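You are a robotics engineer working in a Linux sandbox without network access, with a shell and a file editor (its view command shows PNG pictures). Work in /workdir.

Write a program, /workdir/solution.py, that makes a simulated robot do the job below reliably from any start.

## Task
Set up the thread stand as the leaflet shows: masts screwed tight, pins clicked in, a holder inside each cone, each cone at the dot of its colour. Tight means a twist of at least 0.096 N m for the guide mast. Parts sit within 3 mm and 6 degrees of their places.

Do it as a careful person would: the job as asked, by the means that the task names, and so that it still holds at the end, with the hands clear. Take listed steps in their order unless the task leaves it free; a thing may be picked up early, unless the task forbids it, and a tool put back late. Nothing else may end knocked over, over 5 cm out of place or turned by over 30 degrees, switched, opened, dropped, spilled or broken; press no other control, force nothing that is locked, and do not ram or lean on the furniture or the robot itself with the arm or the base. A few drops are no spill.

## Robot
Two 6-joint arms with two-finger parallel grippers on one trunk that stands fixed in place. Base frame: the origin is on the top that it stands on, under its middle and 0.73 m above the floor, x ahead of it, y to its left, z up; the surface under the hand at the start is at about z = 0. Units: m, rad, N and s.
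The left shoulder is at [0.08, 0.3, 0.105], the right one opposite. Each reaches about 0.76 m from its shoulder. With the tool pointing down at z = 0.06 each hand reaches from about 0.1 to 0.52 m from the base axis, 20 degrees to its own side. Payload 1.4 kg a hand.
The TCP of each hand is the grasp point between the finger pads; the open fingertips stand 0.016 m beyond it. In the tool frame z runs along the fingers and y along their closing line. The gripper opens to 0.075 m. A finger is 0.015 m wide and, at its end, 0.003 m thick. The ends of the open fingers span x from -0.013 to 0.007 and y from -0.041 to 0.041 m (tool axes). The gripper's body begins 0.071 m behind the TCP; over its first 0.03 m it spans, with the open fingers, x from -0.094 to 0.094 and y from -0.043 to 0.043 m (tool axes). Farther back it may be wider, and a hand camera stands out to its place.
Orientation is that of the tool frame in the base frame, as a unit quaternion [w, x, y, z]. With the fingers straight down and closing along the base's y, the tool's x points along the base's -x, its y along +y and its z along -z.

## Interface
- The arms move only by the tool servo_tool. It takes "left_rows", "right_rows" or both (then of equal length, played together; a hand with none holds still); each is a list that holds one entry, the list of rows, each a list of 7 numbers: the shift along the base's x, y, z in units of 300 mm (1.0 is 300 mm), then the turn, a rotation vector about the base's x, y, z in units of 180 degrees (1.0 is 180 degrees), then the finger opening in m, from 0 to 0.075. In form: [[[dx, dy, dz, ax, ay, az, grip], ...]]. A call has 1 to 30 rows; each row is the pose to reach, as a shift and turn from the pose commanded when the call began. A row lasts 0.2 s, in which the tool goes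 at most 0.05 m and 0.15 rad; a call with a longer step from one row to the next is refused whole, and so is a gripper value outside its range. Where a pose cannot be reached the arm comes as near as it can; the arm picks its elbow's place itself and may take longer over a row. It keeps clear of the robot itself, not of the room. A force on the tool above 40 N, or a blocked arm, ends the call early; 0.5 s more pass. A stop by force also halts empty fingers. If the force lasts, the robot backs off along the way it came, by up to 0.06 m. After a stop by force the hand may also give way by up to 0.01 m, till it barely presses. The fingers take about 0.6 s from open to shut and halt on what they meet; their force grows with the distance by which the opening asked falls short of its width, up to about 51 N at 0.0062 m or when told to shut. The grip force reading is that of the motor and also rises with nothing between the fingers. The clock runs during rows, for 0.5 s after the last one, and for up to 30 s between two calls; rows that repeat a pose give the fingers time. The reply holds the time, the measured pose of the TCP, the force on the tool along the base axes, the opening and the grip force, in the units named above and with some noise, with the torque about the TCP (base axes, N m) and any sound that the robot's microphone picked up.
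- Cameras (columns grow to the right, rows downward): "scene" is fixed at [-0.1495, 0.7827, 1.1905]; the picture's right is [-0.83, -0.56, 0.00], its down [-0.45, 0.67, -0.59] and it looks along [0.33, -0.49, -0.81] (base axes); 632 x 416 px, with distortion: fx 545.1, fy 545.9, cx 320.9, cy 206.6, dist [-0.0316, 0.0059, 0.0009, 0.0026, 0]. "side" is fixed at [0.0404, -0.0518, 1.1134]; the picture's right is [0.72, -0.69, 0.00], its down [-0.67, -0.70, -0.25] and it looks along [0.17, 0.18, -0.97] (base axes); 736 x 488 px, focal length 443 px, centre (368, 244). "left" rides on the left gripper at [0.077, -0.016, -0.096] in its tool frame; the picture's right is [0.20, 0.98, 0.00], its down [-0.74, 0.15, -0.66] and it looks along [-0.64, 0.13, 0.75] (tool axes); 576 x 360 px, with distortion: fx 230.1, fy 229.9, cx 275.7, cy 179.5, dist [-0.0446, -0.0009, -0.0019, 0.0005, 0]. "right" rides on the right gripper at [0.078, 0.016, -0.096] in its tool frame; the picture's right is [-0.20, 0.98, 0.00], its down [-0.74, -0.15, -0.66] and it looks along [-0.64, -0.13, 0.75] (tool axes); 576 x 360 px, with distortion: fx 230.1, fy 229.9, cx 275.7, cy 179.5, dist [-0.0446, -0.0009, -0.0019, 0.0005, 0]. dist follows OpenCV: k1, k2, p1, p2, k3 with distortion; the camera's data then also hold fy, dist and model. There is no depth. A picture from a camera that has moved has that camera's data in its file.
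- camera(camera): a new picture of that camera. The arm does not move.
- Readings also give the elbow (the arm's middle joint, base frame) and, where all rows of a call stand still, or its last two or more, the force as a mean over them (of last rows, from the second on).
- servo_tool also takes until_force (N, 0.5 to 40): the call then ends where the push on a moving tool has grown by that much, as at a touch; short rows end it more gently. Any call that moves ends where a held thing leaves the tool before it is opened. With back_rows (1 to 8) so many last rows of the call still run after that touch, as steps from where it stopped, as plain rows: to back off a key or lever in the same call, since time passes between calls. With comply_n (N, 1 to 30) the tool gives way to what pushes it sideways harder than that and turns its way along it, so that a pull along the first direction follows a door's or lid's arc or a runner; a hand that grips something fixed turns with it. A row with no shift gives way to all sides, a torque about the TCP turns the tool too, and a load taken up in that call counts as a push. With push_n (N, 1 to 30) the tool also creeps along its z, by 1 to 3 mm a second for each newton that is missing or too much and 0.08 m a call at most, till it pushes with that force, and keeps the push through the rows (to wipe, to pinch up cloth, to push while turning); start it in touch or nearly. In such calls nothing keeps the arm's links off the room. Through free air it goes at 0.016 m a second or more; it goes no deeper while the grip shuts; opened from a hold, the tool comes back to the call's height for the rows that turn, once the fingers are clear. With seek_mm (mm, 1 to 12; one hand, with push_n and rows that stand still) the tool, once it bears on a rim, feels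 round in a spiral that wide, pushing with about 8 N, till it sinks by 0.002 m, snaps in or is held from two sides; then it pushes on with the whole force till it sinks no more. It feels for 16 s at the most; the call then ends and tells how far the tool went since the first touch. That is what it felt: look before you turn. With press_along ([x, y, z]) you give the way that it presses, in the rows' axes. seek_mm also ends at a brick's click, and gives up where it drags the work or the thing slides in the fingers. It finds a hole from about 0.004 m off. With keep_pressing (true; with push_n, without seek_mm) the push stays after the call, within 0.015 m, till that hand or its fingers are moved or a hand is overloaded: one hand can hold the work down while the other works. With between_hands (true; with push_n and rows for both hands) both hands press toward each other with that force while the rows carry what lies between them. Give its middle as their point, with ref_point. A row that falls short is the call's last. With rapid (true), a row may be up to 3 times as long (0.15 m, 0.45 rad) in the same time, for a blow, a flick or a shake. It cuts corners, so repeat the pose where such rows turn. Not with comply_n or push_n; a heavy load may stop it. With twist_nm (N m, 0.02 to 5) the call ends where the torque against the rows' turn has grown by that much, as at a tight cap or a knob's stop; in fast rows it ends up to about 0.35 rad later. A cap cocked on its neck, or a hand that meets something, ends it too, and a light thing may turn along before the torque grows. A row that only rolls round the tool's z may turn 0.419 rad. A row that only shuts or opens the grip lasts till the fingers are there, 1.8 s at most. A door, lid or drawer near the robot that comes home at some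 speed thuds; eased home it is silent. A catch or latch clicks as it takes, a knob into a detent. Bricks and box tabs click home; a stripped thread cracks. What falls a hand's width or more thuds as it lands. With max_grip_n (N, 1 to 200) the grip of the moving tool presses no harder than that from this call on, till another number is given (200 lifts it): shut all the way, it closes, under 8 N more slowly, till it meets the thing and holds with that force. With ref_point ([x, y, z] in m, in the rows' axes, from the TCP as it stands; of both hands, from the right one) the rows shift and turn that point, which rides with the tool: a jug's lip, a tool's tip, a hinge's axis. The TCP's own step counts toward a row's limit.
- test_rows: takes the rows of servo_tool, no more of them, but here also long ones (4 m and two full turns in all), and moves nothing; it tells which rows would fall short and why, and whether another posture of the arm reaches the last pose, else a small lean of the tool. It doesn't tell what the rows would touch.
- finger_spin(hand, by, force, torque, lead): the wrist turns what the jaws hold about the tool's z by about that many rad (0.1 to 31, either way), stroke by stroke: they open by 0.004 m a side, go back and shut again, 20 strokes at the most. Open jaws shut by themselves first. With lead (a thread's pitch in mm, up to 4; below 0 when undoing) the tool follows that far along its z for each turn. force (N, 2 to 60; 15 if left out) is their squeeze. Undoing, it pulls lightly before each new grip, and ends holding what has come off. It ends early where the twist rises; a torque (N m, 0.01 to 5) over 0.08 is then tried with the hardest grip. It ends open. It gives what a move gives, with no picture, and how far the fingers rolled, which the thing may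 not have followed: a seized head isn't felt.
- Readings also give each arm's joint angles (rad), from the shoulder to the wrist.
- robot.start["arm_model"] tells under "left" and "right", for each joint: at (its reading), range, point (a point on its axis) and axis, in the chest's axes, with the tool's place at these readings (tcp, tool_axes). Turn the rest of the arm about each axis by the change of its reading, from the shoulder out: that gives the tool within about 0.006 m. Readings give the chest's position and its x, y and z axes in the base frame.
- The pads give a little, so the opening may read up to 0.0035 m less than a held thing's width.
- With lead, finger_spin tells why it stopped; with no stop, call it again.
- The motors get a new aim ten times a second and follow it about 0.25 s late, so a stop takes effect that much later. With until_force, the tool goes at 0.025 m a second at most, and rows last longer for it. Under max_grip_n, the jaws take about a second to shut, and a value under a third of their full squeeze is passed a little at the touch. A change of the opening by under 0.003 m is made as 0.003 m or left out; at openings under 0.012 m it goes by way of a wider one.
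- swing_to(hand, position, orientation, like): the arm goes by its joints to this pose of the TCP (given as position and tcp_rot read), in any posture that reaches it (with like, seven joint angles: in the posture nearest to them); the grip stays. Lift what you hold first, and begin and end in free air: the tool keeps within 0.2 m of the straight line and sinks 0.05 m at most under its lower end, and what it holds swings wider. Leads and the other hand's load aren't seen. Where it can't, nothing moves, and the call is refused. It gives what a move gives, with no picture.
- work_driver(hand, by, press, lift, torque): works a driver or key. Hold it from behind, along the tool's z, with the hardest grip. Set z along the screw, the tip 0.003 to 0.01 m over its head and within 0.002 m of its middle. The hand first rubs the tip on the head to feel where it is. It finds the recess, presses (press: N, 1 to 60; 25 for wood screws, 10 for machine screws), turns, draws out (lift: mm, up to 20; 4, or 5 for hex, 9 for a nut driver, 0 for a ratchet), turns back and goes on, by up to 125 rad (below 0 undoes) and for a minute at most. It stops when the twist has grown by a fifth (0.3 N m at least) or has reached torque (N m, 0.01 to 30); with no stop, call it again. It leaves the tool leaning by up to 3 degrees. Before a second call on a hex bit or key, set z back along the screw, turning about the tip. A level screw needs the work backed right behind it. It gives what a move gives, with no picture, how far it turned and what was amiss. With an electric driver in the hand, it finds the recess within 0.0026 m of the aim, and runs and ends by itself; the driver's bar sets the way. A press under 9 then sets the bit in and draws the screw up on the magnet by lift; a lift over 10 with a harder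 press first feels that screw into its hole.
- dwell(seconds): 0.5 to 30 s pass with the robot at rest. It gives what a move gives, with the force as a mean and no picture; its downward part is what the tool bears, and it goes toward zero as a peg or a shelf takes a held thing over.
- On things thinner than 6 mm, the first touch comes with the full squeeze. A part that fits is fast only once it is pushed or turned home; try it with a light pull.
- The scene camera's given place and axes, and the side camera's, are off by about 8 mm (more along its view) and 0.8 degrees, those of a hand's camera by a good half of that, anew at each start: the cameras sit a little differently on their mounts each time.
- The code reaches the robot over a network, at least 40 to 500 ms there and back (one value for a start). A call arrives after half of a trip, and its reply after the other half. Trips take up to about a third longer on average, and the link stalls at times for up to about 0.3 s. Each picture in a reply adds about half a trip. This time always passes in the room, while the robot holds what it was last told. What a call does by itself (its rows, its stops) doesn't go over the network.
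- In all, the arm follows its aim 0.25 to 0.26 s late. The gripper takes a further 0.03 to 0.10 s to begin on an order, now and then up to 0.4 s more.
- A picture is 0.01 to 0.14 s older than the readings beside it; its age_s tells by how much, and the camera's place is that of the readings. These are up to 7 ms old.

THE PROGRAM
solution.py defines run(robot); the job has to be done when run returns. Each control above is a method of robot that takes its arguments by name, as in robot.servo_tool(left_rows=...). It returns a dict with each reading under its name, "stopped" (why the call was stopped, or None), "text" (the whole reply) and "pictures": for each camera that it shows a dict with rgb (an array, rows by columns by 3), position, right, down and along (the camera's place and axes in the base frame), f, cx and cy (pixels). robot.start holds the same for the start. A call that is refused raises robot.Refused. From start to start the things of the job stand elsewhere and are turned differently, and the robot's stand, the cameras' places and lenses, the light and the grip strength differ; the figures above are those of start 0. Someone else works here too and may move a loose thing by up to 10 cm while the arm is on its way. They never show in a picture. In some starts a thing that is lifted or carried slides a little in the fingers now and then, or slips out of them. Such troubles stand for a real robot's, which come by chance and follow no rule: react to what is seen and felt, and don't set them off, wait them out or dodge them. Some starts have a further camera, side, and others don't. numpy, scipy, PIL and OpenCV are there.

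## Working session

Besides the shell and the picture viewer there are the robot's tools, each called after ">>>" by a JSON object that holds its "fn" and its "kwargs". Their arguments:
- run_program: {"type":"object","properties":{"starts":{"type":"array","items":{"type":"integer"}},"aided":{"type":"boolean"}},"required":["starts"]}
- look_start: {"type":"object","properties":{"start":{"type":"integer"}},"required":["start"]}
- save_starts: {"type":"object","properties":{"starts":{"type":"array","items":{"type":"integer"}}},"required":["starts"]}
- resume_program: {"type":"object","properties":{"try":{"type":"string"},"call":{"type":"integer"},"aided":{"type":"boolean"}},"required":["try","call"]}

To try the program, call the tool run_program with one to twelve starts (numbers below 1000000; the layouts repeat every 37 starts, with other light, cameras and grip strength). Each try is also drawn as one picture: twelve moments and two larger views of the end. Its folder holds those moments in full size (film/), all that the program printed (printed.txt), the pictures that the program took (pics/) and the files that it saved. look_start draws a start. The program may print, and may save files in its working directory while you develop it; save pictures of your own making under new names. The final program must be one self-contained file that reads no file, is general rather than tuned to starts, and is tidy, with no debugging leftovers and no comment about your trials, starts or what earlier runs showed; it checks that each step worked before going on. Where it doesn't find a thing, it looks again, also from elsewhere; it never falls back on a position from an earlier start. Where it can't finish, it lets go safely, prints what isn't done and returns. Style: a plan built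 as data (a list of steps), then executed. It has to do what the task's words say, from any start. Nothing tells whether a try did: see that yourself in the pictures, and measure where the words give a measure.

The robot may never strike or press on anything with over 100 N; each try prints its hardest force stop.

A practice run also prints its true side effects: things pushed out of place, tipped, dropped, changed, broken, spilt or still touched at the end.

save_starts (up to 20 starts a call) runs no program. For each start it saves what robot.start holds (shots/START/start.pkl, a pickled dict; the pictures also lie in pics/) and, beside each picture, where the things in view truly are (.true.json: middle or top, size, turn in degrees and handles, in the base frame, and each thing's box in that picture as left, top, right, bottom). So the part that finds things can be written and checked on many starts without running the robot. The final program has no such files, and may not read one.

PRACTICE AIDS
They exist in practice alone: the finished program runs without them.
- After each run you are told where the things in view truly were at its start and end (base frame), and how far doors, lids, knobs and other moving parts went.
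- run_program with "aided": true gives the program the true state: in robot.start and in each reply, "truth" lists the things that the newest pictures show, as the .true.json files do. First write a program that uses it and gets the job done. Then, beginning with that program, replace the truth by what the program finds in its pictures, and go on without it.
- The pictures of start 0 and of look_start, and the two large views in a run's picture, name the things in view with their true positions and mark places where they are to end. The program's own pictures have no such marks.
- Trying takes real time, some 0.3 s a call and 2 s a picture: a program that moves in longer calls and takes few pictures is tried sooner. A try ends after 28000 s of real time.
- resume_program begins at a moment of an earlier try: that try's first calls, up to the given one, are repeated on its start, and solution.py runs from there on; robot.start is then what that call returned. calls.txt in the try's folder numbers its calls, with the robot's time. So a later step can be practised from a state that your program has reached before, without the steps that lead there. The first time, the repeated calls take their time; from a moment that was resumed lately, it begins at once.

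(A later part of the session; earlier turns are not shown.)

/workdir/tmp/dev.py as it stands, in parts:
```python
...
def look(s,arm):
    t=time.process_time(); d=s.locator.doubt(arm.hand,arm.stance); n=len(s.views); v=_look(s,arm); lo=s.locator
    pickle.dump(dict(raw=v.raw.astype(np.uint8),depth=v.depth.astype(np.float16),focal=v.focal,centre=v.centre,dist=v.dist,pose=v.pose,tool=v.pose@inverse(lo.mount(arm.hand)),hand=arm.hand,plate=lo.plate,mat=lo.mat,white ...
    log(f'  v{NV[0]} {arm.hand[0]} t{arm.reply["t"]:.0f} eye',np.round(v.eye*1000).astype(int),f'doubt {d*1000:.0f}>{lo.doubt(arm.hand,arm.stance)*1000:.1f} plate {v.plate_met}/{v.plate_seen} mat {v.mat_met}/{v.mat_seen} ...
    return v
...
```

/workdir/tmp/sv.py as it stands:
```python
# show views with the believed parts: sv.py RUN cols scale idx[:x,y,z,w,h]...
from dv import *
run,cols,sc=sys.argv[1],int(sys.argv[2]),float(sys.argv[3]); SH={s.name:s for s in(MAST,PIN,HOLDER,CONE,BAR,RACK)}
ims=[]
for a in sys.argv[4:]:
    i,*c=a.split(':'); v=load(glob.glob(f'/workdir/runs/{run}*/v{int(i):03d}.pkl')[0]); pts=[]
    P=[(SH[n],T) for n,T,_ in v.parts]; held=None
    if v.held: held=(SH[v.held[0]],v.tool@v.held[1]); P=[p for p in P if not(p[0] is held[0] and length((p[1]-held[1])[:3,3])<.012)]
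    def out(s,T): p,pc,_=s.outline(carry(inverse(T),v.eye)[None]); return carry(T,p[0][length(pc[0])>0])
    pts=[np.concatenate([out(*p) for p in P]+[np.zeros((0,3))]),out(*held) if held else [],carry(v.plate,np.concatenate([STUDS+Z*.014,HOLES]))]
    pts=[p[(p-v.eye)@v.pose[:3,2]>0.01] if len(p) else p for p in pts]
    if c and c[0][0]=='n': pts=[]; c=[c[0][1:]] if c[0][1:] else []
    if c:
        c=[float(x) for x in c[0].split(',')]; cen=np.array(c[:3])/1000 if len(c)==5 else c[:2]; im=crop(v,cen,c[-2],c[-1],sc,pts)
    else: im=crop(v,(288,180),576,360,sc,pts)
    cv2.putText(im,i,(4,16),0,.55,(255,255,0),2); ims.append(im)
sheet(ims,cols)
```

```bash
cd /workdir && cut -c1-170 runs/030_start12/log.txt | grep -v "^   part" | head -260
```

```text
== 1 screw a mast tight (1 of 2) call 51 t0 real 0 cpu 1
    first_leg -> left lean 18 at [ 0.  0. 90.] to [320.9 187.3  31. ] goal (0.2s)
  [51 t0] inspect mast[465.7 107.6   9. ] ax[  0.   0. 100.] s0.66
  v18 l t138 eye [418 212 255] doubt 4>2.8 plate 134/134 mat 117/123 
  v19 l t147 eye [389  -4 250] doubt 3>3.2 plate 3/3 mat 112/116 
    refind -> True mast[465.6 110.6   9. ] ax[  0.   0. 100.] s0.66 (0.0s)
    inspect -> 2 mast[465.6 110.6   9. ] ax[  0.   0. 100.] s1.00 (0.4s)
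    first_leg -> left lean 18 at [ 0.  0. 90.] to [320.9 187.3  31. ] goal (0.2s)
  [57 t147] pick left mast[465.6 110.6   9. ] ax[  0.   0. 100.] s1.00
  v20 l t154 eye [426 191 185] doubt 3>2.8 plate 90/90 mat 86/114 
    watch -> mast[466.2 111.2   9. ] ax[  0.   0. 100.] s1.00 (0.2s)
  v21 l t156 eye [423 210 161] doubt 3>2.6 plate 89/91 mat 72/100 
    watch -> mast[466.1 111.3   9. ] ax[  0.   0. 100.] s1.00 (0.2s)
    settle -> 1.0 (0.0s)
    close -> w 15.1 of 15.0 (0.0s)
    pick -> foot[27.5  0.  90.6] ax[-32.6  -0.  -94.5] w14.8 (0.5s)
  [66 t162] put left
  [70 t170] regard foot[27.7  0.  91.2] ax[-32.6  -0.  -94.5] w15.1
  v22 l t170 eye [222 221 212] doubt 2>1.7 plate 148/150 mat 197/215 
    regard -> foot[29.7 -1.9 90.5] ax[-33.7   1.9 -94.1] w15.1 (0.2s)
      peck foot [ 40.1 150.    7.2] aim [ 42. 150.   9.] F [4.8, -0.7, 2.4]
    peck -> [-1.9 -0.1  0. ] (0.0s)
      glide foot [ 42.  150.7   5.3] aim [ 40.1 150.    2. ] F [4.6, -0.6, 4.4]
    put -> off [-0.   0.7  1.3]  1.3] [-0.2 -0.8  0.3] (0.3s)
  [73 t173] release off [-0.   0.7  1.3]
  v23 l t177 eye [235 210 204] doubt 2>1.5 plate 114/116 mat 195/209 
    refind -> True mast[321.  187.3  31. ] ax[ -2.   0. 100.] s1.00 (0.0s)
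  [77 t177] screw 
    screwing -> left lean 0 n 19 door 0 (0.0s)
  v24 l t184 eye [338 136 229] doubt 3>2.4 plate 79/80 mat 125/179 
    watch -> mast[321.1 187.3  31. ] ax[  0.  -4. 100.] s1.00 (0.1s)
      stroke w38.2 M [-3.  5.  7.] miss [ 0.9 -1.  -0.7] [ 0.2 -0.  -0.3]
  v25 l t186 eye [343 108 219] doubt 2>2.1 plate 102/103 mat 143/145 
      stroke w38.2 M [4. 3. 7.] miss [ 0.7 -2.5 -3.6] [-0.1  0.3  0.6]
      stroke w38.2 M [-3.  0. -4.] miss [ 3.7  1.  -2.5] [ 0.3 -0.4 -0.6]
    close -> w 15.1 of 15.0 (0.0s)
      stroke w15.1 M [  2. -24.   7.] miss [ 1.  -2.  -3.7] [-0.2  0.2  0.6]
      stroke w38.2 M [-1.  2. -4.] miss [-0.3 -0.1 -1.8] [ 0.3 -0.2 -0.7]
    close -> w 15.1 of 15.0 (0.0s)
      stroke w15.3 M [ 3. -6. 11.] miss [ 0.7 -0.3 -2.8] [-0.   0.3  0.6]
      stroke w38.2 M [-6. -1. -4.] miss [ 3.6 -0.5 -0.6] [ 0.3 -0.4 -0.6]
    close -> w 15.3 of 15.0 (0.0s)
      stroke w15.3 M [13.  3. 11.] miss [ 0.5 -0.5 -3.1] [0.1 0.  0.5]
      stroke w38.2 M [-1.  9. -4.] miss [ 1.3 -2.4 -1.6] [ 0.3 -0.3 -0.3]
    close -> w 15.3 of 15.0 (0.0s)
      stroke w15.3 M [  2. -25.   9.] miss [ 0.6  0.2 -2.8] [0.2 0.1 0.7]
      stroke w38.2 M [-1.  9. -5.] miss [ 1.8  1.  -1.3] [ 0.1 -0.4 -0.2]
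    close -> w 15.1 of 15.0 (0.0s)
      stroke w15.1 M [16.  5.  7.] miss [ 0.6 -1.2 -2.4] [-0.2  0.   0.4]
      stroke w38.2 M [-3.  3. -5.] miss [ 3.7  0.9 -0.2] [ 0.2 -0.5 -0.3]
    close -> w 15.3 of 15.0 (0.0s)
      stroke w15.3 M [-6.  2. 10.] miss [ 0.6 -0.7 -2.2] [-0.2 -0.1  0.2]
      stroke w38.2 M [-6.  6. -3.] miss [ 1.7  1.2 -2. ] [ 0.2 -0.3 -0.3]
    close -> w 15.3 of 15.0 (0.0s)
      stroke w15.3 M [ 7. 14.  5.] miss [ 0.7 -1.3 -3.3] [-0.1  0.   0.1]
      stroke w38.2 M [ 1.  5. -6.] miss [ 1.6  0.7 -0.8] [ 0.1 -0.4 -0.3]
    close -> w 15.1 of 15.0 (0.0s)
      stroke w15.1 M [ 3.  1. 29.] miss [ 0.6 -1.6 -1.9] [-0.3 -0.1  1.2]
      stroke w38.2 M [-4.  8. -3.] miss [ 2.5 -0.1 -0.2] [ 0.3 -0.6  0.4]
    close -> w 15.3 of 15.0 (0.0s)
      stroke w15.1 M [ 7. 13. 22.] miss [ 0.1 -2.8 -1.7] [-0.9 -0.3  1.3]
      stroke w38.2 M [ 1.  6. -7.] miss [-0.2  0.1 -0.5] [ 0.2 -0.6 -0.3]
== 2 screw a mast tight (2 of 2) call 150 t400 real 377 cpu 4
    first_leg -> right lean 26 at [ 0. -0. 90.] to [ 326.3 -112.7   31. ] goal (0.2s)
  [150 t400] inspect mast[468. -31.   9.] ax[  0.   0. 100.] s0.64
  v26 r t412 eye [ 365 -132  256] doubt 6>5.1 plate 6/6 mat 158/164 
  v27 r t417 eye [392  54 247] doubt 5>5.0 plate 0/0 mat 130/137 
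    refind -> True mast[468.  -29.6   9. ] ax[  0.   0. 100.] s0.64 (0.0s)
    inspect -> 2 mast[468.  -29.6   9. ] ax[  0.   0. 100.] s1.00 (0.4s)
    first_leg -> right lean 26 at [ 0. -0. 90.] to [ 326.3 -112.6   31. ] goal (0.2s)
  [155 t417] pick right mast[468.  -29.6   9. ] ax[  0.   0. 100.] s1.00
  v28 r t425 eye [ 402 -106  173] doubt 5>4.5 plate 14/15 mat 113/141 
    watch -> mast[467.6 -29.5   9. ] ax[  0.   0. 100.] s1.00 (0.2s)
  v29 r t426 eye [ 391 -122  150] doubt 5>4.5 plate 19/23 mat 121/155 
    watch -> mast[467.7 -29.9   9. ] ax[  0.   0. 100.] s1.00 (0.2s)
    settle -> 1.3 (0.0s)
    close -> w 15.1 of 15.0 (0.0s)
    pick -> foot[36.5  0.  82.4] ax[-44.2   0.  -89.7] w15.1 (0.6s)
  [163 t431] put right
  [167 t439] regard foot[35.7  0.  80.8] ax[-44.2   0.  -89.7] w15.1
  v30 r t439 eye [ 219 -154  193] doubt 5>1.9 plate 141/142 mat 143/204 
    regard -> foot[38.7  0.4 78.2] ax[-48.1  -0.3 -87.7] w15.1 (0.2s)
      peck foot [  39.7 -152.8   15.4] aim [  42. -150.    9.] F [1.0, 0.1, 4.7]
      peck foot [  40.9 -151.2   15. ] aim [  42.9 -148.9    9. ] F [0.2, 0.2, 11.1]
      peck foot [  40.6 -147.9   14.7] aim [  43.6 -148.2    9. ] F [0.2, -0.9, 10.5]
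      peck foot [  42.5 -148.7   14.7] aim [  44.3 -148.9    9. ] F [0.1, 1.2, 10.6]
      peck foot [  42.7 -151.2   15.1] aim [  44.2 -149.8    9. ] F [2.1, 2.4, 6.7]
      peck foot [  42.6 -151.8   14.6] aim [  43.5 -149.2    9. ] F [1.2, -0.3, 11.2]
      peck foot [  42.7 -151.    14.6] aim [  43.2 -148.5    9. ] F [0.8, -0.1, 9.2]
      peck foot [  41.2 -149.8   14.4] aim [  42.6 -147.8    9. ] F [1.1, -0.5, 9.9]
      peck foot [  41.3 -148.    14.4] aim [  44.7 -147.6    9. ] F [0.1, 1.9, 9.8]
      peck foot [  42.7 -148.2   14.4] aim [  45.6 -148.2    9. ] F [0.5, 2.6, 10.4]
      peck foot [  45.1 -149.6   14. ] aim [  46.1 -148.7    9. ] F [0.3, 1.8, 11.1]
      peck foot [  41.8 -147.8   14.7] aim [  45.1 -148.9    9. ] F [3.1, 0.9, 6.7]
      peck foot [  43.3 -151.4   14. ] aim [  45.6 -149.7    9. ] F [-0.6, 0.8, 10.1]
      peck foot [  44.4 -151.9   14.1] aim [  45.6 -149.     9. ] F [0.9, 0.3, 10.4]
      peck foot [  44.7 -150.5   14.1] aim [  45.2 -147.9    9. ] F [1.2, -1.4, 10.2]
      peck foot [  44.  -151.    14.4] aim [  44.4 -147.8    9. ] F [2.7, 0.5, 6.1]
      peck foot [  40.1 -149.4    8.4] aim [  40.5 -147.7    9. ] F [3.1, 1.6, 1.9]
    peck -> [-0.9  3.1  0. ] (0.2s)
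      glide foot [  40.8 -149.5    5. ] aim [  41.1 -146.9    2. ] F [-0.1, -2.8, 8.6]
    put -> off [-1.2  0.5  1. ]  1. ] [-0.2 -0.  -0.4] (0.5s)
  [186 t476] release off [-1.2  0.5  1. ]
  v31 r t480 eye [ 231 -147  181] doubt 2>1.6 plate 131/133 mat 140/192 UNPOSED
    refind -> True mast[ 326.8 -112.5   31. ] ax[ -3.  -1. 100.] s1.00 (0.0s)
  [190 t480] screw 
    screwing -> right lean 0 n 19 door 0 (0.1s)
  v32 r t487 eye [ 360 -156  231] doubt 3>2.0 plate 96/96 mat 194/199 UNPOSED
    watch -> mast[ 326.6 -112.5   31. ] ax[  1.  -1. 100.] s1.00 (0.1s)
      stroke w38.2 M [6. 0. 7.] miss [-0.1 -1.2 -1.4] [-0.3  0.1 -0.2]
  v33 r t490 eye [ 386 -170  220] doubt 2>2.0 plate 29/34 mat 230/237 UNPOSED
      stroke w38.2 M [1. 7. 8.] miss [-0.7 -1.1 -4. ] [-0.7  0.3  0.8]
      stroke w38.2 M [-6.  3. -3.] miss [-2.3 -0.4 -2. ] [ 0.2  0.5 -0.7]
    close -> w 15.1 of 15.0 (0.0s)
      stroke w15.1 M [6. 4. 6.] miss [ 1.   0.  -2.8] [-0.2 -0.3  0.6]
      stroke w38.0 M [-7.  3. -2.] miss [-1.  -0.  -2.6] [ 0.1  0.6 -0.7]
    close -> w 15.1 of 15.0 (0.0s)
      stroke w15.1 M [-8.  7.  9.] miss [ 0.5 -0.3 -3.3] [-0.2 -0.1  0.6]
      stroke w38.0 M [-4.  3. -3.] miss [-2.1  0.9 -1.3] [ 0.2  0.4 -0.4]
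    close -> w 15.1 of 15.0 (0.0s)
      stroke w15.1 M [ 3. 15.  8.] miss [ 1.6 -0.5 -3.6] [-0.3 -0.5  0.3]
      stroke w38.0 M [-6. -1. -6.] miss [ 0.2  1.8 -1.5] [ 0.2  0.3 -0.4]
    close -> w 15.1 of 15.0 (0.0s)
      stroke w15.1 M [ 14. -14.   7.] miss [ 1.4  0.3 -2.6] [-0.2 -0.3  0.8]
      stroke w38.0 M [-6.  3. -6.] miss [-2.3  0.9 -0.9] [ 0.2  0.4 -0.3]
    close -> w 15.1 of 15.0 (0.0s)
      stroke w14.8 M [-3. -3.  8.] miss [ 2.  -0.7 -2.8] [-0.5 -0.3  0.3]
      stroke w38.0 M [-7. -1. -6.] miss [-1.6  1.  -1.6] [ 0.1  0.4 -0.4]
    close -> w 15.1 of 15.0 (0.0s)
      stroke w15.1 M [-1.  4.  5.] miss [ 2.  -0.1 -2.6] [-0.1 -0.4  0.3]
      stroke w38.2 M [-4.  4. -3.] miss [-1.7 -0.1 -1.2] [ 0.3  0.2 -0.3]
    close -> w 15.1 of 15.0 (0.0s)
      stroke w15.1 M [ 1. -2.  8.] miss [ 0.9 -0.4 -2.2] [-0.2 -0.2  0.4]
      stroke w38.2 M [-4. -5. -7.] miss [-1.5  0.1 -1.6] [ 0.3  0.2 -0.2]
    close -> w 15.1 of 15.0 (0.0s)
      stroke w15.1 M [13. -6. 21.] miss [ 1.7 -0.6 -3.7] [-0.4 -0.   1.5]
      stroke w38.0 M [-5.  1. -3.] miss [-0.8  0.7 -0.3] [ 0.4  0.4 -0.2]
    close -> w 15.1 of 15.0 (0.0s)
      stroke w15.1 M [ 0. -5. 25.] miss [ 1.4 -0.5 -1.7] [-0.2 -0.9  1.5]
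      stroke w38.0 M [-7.  6. -3.] miss [-1.5  0.9 -1.2] [ 0.3  0.2 -0.2]
    close -> w 15.1 of 15.0 (0.0s)
      stroke w15.1 M [ 9. -1. 25.] miss [ 1.5 -0.4 -2.5] [-0.5 -0.6  1.5]
      stroke w38.0 M [-9.  5. -5.] miss [-1.4  0.4 -0.8] [ 0.3  0.2 -0.1]
== 3 click a pin in (1 of 5) call 270 t728 real 872 cpu 7
    first_leg -> right lean 40 at [ 0.  0. 50.] to [268.1 172.5  19. ] goal (0.1s)
  [270 t728] inspect pin[ 435.8 -185.5    9. ] ax[  0.   0. 100.] s0.55
  v34 r t732 eye [ 415 -254  235] doubt 6>3.4 plate 73/73 mat 159/166 UNPOSED
  v35 r t739 eye [371 -91 192] doubt 3>3.3 plate 0/0 mat 100/139 UNPOSED
    refind -> True pin[ 435.8 -185.7    9. ] ax[  0.   0. 100.] s0.55 (0.0s)
    inspect -> 2 pin[ 435.8 -185.7    9. ] ax[  0.   0. 100.] s1.00 (0.6s)
    first_leg -> right lean 40 at [ 0.  0. 50.] to [267.6 171.7  19. ] goal (0.2s)
  [274 t739] pick right pin[ 435.8 -185.7    9. ] ax[  0.   0. 100.] s1.00
  v36 r t745 eye [ 284 -168  113] doubt 3>3.0 plate 0/0 mat 116/142 UNPOSED
    watch -> pin[ 435.9 -185.9    9. ] ax[  0.   0. 100.] s1.00 (0.2s)
  v37 r t747 eye [ 309 -168   82] doubt 3>3.1 plate 0/0 mat 84/113 UNPOSED
    watch -> pin[ 435.5 -185.4    9. ] ax[  0.   0. 100.] s1.00 (0.2s)
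    settle -> 0.6 (0.0s)
    close -> w 7.0 of 8.0 (0.0s)
    pick -> foot[30.4  0.  43. ] ax[-64.4   0.  -76.5] w7.0 (0.5s)
  [284 t753] put right
  [288 t763] regard foot[29.3  0.  41.6] ax[-64.4   0.  -76.5] w7.0
  v38 r t763 eye [141 156 110] doubt 4>1.7 plate 141/141 mat 44/109 UNPOSED
    regard -> foot[28.4 -0.3 42.1] ax[-63.9   0.3 -76.9] w7.0 (0.2s)
      peck foot [ -7.8 136.7  -0.3] aim [-11.9 136.   -5. ] F [-0.6, 6.1, 7.8]
      peck foot [-13.3 135.8   0.9] aim [-13.5 135.7  -5. ] F [0.6, 7.6, 4.4]
      peck foot [-12.3 134.8  -0.7] aim [-12.7 135.8  -5. ] F [0.6, 5.9, 9.1]
      peck foot [-12.2 137.   -3.1] aim [-12.2 136.5  -5. ] F [-0.6, 0.4, 2.8]
    peck -> [-1.1  1.2  0. ] (0.1s)
      glide foot [-11.6 136.5  -4.3] aim [-13.  137.2 -10. ] F [-0.2, -0.4, 4.7]
      glide foot [-12.2 137.5  -4.1] aim [-13.5 138.1 -10. ] F [-0.9, -7.2, 1.6]
      glide foot [-13.6 137.2  -8.6] aim [-13.5 136.4 -10. ] F [1.2, 1.2, 8.5]
    put -> off [-1.7  1.2 -0.6] -0.6] [-0.1 -0.2  0.1] (0.7s)
      click foot [-13.9 137.  -10. ] aim [-13.6 137.2 -10.6] F [-0.3, -3.7, 8.3]
    ! r 776.8 None ['heard: snap']
      click foot [-14.7 137.  -15.2] aim [-13.9 137.  -12. ] F [0.2, -4.1, 11.4]
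    click -> foot [266.  173.3  11.8] (0.0s)
  [298 t777] release off [-2.8  1.  -7.2]
  v39 r t780 eye [116 157 114] doubt 2>1.6 plate 154/163 mat 42/115 UNPOSED
    refind -> False pin[269.  172.5  15. ] ax[  0.   0. 100.] s1.00 (0.0s)
  [302 t780] inspect pin[269.  172.5  15. ] ax[  0.   0. 100.] s1.00
  v40 r t784 eye [146 197 192] doubt 2>1.6 plate 189/203 mat 70/142 UNPOSED
  v41 r t793 eye [332  33 191] doubt 2>1.7 plate 140/152 mat 97/113 UNPOSED
    refind -> False pin[268.1 172.5  15. ] ax[  0.   0. 100.] s1.00 (0.0s)
  v42 r t799 eye [173  40 193] doubt 2>1.6 plate 101/108 mat 132/199 UNPOSED
    refind -> True pin[268.1 172.5  15. ] ax[ -1.   1. 100.] s1.00 (0.0s)
    inspect -> 3 pin[268.1 172.5  15. ] ax[ -1.   1. 100.] s1.00 (0.8s)
== 4 click a pin in (2 of 5) call 309 t799 real 967 cpu 11
    first_leg -> right lean 16 at [ 0.  0. 50.] to [269.2 104.5  19. ] goal (0.2s)
  [309 t799] inspect pin[ 436.4 -230.5    9. ] ax[  0.   0. 100.] s0.55
  v43 r t804 eye [ 350 -251  220] doubt 2>2.3 plate 0/0 mat 123/129 UNPOSED
  v44 r t810 eye [ 478 -141  222] doubt 2>2.6 plate 0/0 mat 147/149 UNPOSED
    refind -> True pin[ 436.8 -229.4    9. ] ax[  0.   0. 100.] s0.55 (0.0s)
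    inspect -> 2 pin[ 436.8 -229.4    9. ] ax[  0.   0. 100.] s1.00 (0.5s)
    first_leg -> right lean 16 at [ 0.  0. 50.] to [269.2 104.5  19. ] goal (0.2s)
  [313 t810] pick right pin[ 436.8 -229.4    9. ] ax[  0.   0. 100.] s1.00
  v45 r t817 eye [ 361 -322  167] doubt 2>1.9 plate 124/138 mat 135/166 UNPOSED
    watch -> pin[ 436.8 -229.6    9. ] ax[  0.   0. 100.] s1.00 (0.2s)
  v46 r t819 eye [ 365 -310  132] doubt 2>2.0 plate 39/60 mat 119/153 UNPOSED
    watch -> pin[ 436.7 -229.6    9. ] ax[  0.   0. 100.] s1.00 (0.2s)
    settle -> 1.1 (0.0s)
    close -> w 6.8 of 8.0 (0.0s)
    pick -> foot[10.1  0.  50.5] ax[-27.5  -0.  -96.2] w6.8 (0.5s)
  [321 t824] put right
  [325 t832] regard foot[ 9.9 -0.  49.6] ax[-27.5  -0.  -96.2] w6.8
  v47 r t832 eye [200  23 158] doubt 2>1.5 plate 101/121 mat 105/183 UNPOSED
    regard -> foot[16.1  1.  47.6] ax[-35.   -1.3 -93.7] w6.8 (0.2s)
      peck foot [-11.4  65.1  -0.2] aim [-11.9  68.   -5. ] F [0.0, 4.7, 10.3]
      peck foot [-14.2  66.5  -0.6] aim [-12.1  69.2  -5. ] F [3.3, 3.6, 10.2]
      peck foot [-13.1  67.   -0.7] aim [-11.2  69.7  -5. ] F [1.1, 4.6, 10.9]
      peck foot [-9.5 67.5 -0.7] aim [-10.5  70.4  -5. ] F [0.3, 5.0, 10.3]
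      peck foot [-11.5  70.6   0.5] aim [-11.3  70.7  -5. ] F [3.8, 6.5, 4.4]
      peck foot [-13.   68.1   0.2] aim [-11.4  69.7  -5. ] F [3.1, 7.5, 3.9]
      peck foot [-10.3  67.   -1. ] aim [-10.6  69.8  -5. ] F [1.3, 4.2, 10.1]
      peck foot [-13.   67.9  -1. ] aim [-11.3  70.3  -5. ] F [1.7, 3.4, 9.6]
      peck foot [-9.2 68.6 -1. ] aim [-10.5  70.7  -5. ] F [0.7, 4.8, 9.6]
      peck foot [-11.2  69.7   0.1] aim [-11.4  70.6  -5. ] F [4.1, 5.9, 5.1]
      peck foot [-10.3  68.7   0.1] aim [-11.5  69.7  -5. ] F [3.0, 6.2, 4.2]
      peck foot [-15.   68.6   0.1] aim [-12.2  69.1  -5. ] F [4.4, 6.0, 4.0]
      peck foot [-12.1  65.9  -1.2] aim [-10.8  68.8  -5. ] F [0.2, 3.2, 9.4]
      peck foot [-10.7  66.6  -1.2] aim [-10.6  69.8  -5. ] F [1.9, 1.3, 8.9]
      peck foot [-13.8  69.9  -1.3] aim [-11.   70.3  -5. ] F [3.1, 4.1, 10.4]
      peck foot [-11.6  68.2  -0.4] aim [-10.1  69.6  -5. ] F [3.3, 6.3, 4.6]
      peck foot [-11.6  67.6  -1.3] aim [-10.6  70.5  -5. ] F [2.2, 3.7, 9.9]
      peck foot [-13.2  71.   -1.5] aim [-11.1  71.6  -5. ] F [2.5, 3.4, 9.5]
      peck foot [-9.6 70.8 -2. ] aim [-8.  72.2 -5. ] F [0.1, 1.2, 6.8]
      peck foot [-13.6  73.2  -0.6] aim [-10.8  70.7  -5. ] F [3.1, 6.2, 3.7]
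      peck foot [-11.5  68.5  -0.8] aim [-10.3  69.1  -5. ] F [2.3, 6.7, 5.0]
      peck foot [-12.2  63.8  -1. ] aim [-11.7  64.9  -5. ] F [3.8, 6.9, 3.7]
      peck foot [-13.4  63.5  -1.7] aim [-12.5  65.6  -5. ] F [1.5, 3.1, 8.2]
      peck foot [-16.2  66.   -2. ] aim [-12.6  66.4  -5. ] F [1.5, 3.1, 8.2]
      peck foot [-12.3  64.3  -2.1] aim [-11.6  66.1  -5. ] F [0.9, 2.8, 8.4]
      peck foot [-17.3  64.9  -4.5] aim [-12.4  66.5  -5. ] F [3.9, 6.4, 2.0]
    peck -> [-3.8 -1.9  0. ] (0.4s)
      glide foot [-16.7  64.4  -9.5] aim [-15.7  66.1 -10. ] F [1.4, 4.6, 7.6]
    put -> off [-4.7 -3.7 -1.5] -1.5] [-0.4  0.3  0.2] (0.8s)
      click foot [-17.4  63.7 -11. ] aim [-16.7  64.4 -11.5] F [-2.8, -3.8, 7.6]
    ! r 891.0 None ['heard: snap']
      click foot [-17.7  63.7 -15. ] aim [-17.4  63.7 -13. ] F [-1.1, 0.0, 11.9]
    click -> foot [263.6  99.8  12. ] (0.0s)
  [355 t891] release off [-5.7 -4.4 -7. ]
  v48 r t895 eye [191   4 161] doubt 1>1.4 plate 116/130 mat 112/174 UNPOSED
    refind -> False pin[269.3 104.4  15. ] ax[  0.   0. 100.] s1.00 (0.0s)
  [359 t895] inspect pin[269.3 104.4  15. ] ax[  0.   0. 100.] s1.00
  v49 r t898 eye [210  -6 173] doubt 1>1.4 plate 92/117 mat 122/233 UNPOSED
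  v50 r t903 eye [235 195 202] doubt 2>1.4 plate 238/249 mat 98/122 UNPOSED
    refind -> True pin[269.5 104.5  15. ] ax[ -4.  -3. 100.] s1.00 (0.0s)
    inspect -> 2 pin[269.5 104.5  15. ] ax[ -4.  -3. 100.] s1.00 (0.5s)
== 5 click a pin in (3 of 5) call 363 t903 real 1161 cpu 13
    first_leg -> right lean 8 at [-0.  0. 50.] to [270.6  36.5  19. ] goal (0.2s)
  [363 t903] inspect pin[ 436.9 -275.5    9. ] ax[  0.   0. 100.] s0.55
  v51 r t908 eye [ 458 -150  179] doubt 2>2.3 plate 0/0 mat 144/153 UNPOSED
  v52 r t914 eye [ 301 -321  204] doubt 2>2.1 plate 0/0 mat 175/182 UNPOSED
    refind -> True pin[ 437.9 -275.7    9. ] ax[  0.   0. 100.] s0.55 (0.0s)
    inspect -> 2 pin[ 437.9 -275.7    9. ] ax[  0.   0. 100.] s1.00 (0.4s)
    first_leg -> right lean 8 at [-0.  0. 50.] to [270.6  36.5  19. ] goal (0.2s)
  [367 t914] pick right pin[ 437.9 -275.7    9. ] ax[  0.   0. 100.] s1.00
  v53 r t918 eye [ 391 -364  180] doubt 2>2.2 plate 122/128 mat 150/186 UNPOSED
    watch -> pin[ 437.5 -275.6    9. ] ax[  0.   0. 100.] s1.00 (0.2s)
  v54 r t920 eye [ 393 -359  144] doubt 2>2.0 plate 126/139 mat 129/143 UNPOSED
    watch -> pin[ 437.9 -273.7    9. ] ax[  0.   0. 100.] s1.00 (0.2s)
```

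```bash
cd /workdir && sed -i 's/ok=len(s.views)>n/ok=v in s.views/; s/if len(s.views)>n else/if v in s.views else/' tmp/dev.py; cut -c1-170 runs/030_start12/log.txt | grep -v "^   part" | tail -n +261 | grep -v "peck foot" | head -24; cd tmp; python3 sv.py 030 4 3.6 22:n280,110,120,130 30:n280,110,120,130 38:n280,130,120,130 47:n280,130,120,130  55:n280,130,120,130 56:n280,130,120,130 39:n280,130,120,130 48:n280,130,120,130
```

```text
    settle -> 0.9 (0.0s)
    close -> w 6.5 of 8.0 (0.0s)
    pick -> foot[ 3.6  0.  52.3] ax[-13.7  -0.  -99.1] w6.5 (0.4s)
  [375 t924] put right
  [379 t933] regard foot[ 3.6 -0.  52.1] ax[-13.7  -0.  -99.1] w6.5
  v55 r t933 eye [179   6 175] doubt 1>1.1 plate 190/211 mat 105/188 UNPOSED
    regard -> foot[ 7.8  1.7 53.5] ax[-13.9  -2.6 -99. ] w6.5 (0.2s)
    peck -> [-0.1 -0.1  0. ] (0.0s)
      glide foot [-12.9   0.7  -2.9] aim [-12.   -0.1 -10. ] F [3.0, 4.0, 10.4]
      glide foot [-13.1   0.5  -3.2] aim [-12.5   0.8 -10. ] F [0.5, 2.5, 9.9]
      glide foot [-12.3  -0.3  -3.7] aim [-12.5  -0.9 -10. ] F [2.2, 4.5, 14.8]
      glide foot [-12.5  -0.1  -3.9] aim [-11.   -0.1 -10. ] F [-0.5, 1.8, 15.5]
!!! click a pin in (3 of 5): the pin does not go down
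  [386 t941] put right
  [390 t948] regard foot[ 7.4  1.6 50.9] ax[-13.9  -2.6 -99. ] w6.5
  v56 r t948 eye [250 -53 173] doubt 1>1.3 plate 128/130 mat 121/164 UNPOSED
    regard -> foot[ 8.6  2.7 50.9] ax[-15.   -3.1 -98.8] w6.5 (0.2s)
    peck -> [ 3.1 -1.9  0. ] (0.4s)
      glide foot [-11.2  -2.9  -2.7] aim [ -8.9  -2.  -10. ] F [1.8, 4.6, 11.3]
      glide foot [-11.   -2.8  -3. ] aim [ -9.4  -1.1 -10. ] F [-0.7, 0.8, 10.5]
      glide foot [-11.4  -2.8  -3.3] aim [ -9.4  -2.8 -10. ] F [0.6, 2.1, 14.1]
      glide foot [-10.2  -3.2  -3.2] aim [ -7.9  -2.  -10. ] F [-5.0, -5.1, 7.0]
!!! click a pin in (3 of 5): the pin does not go down
  [424 t1014] put right
```

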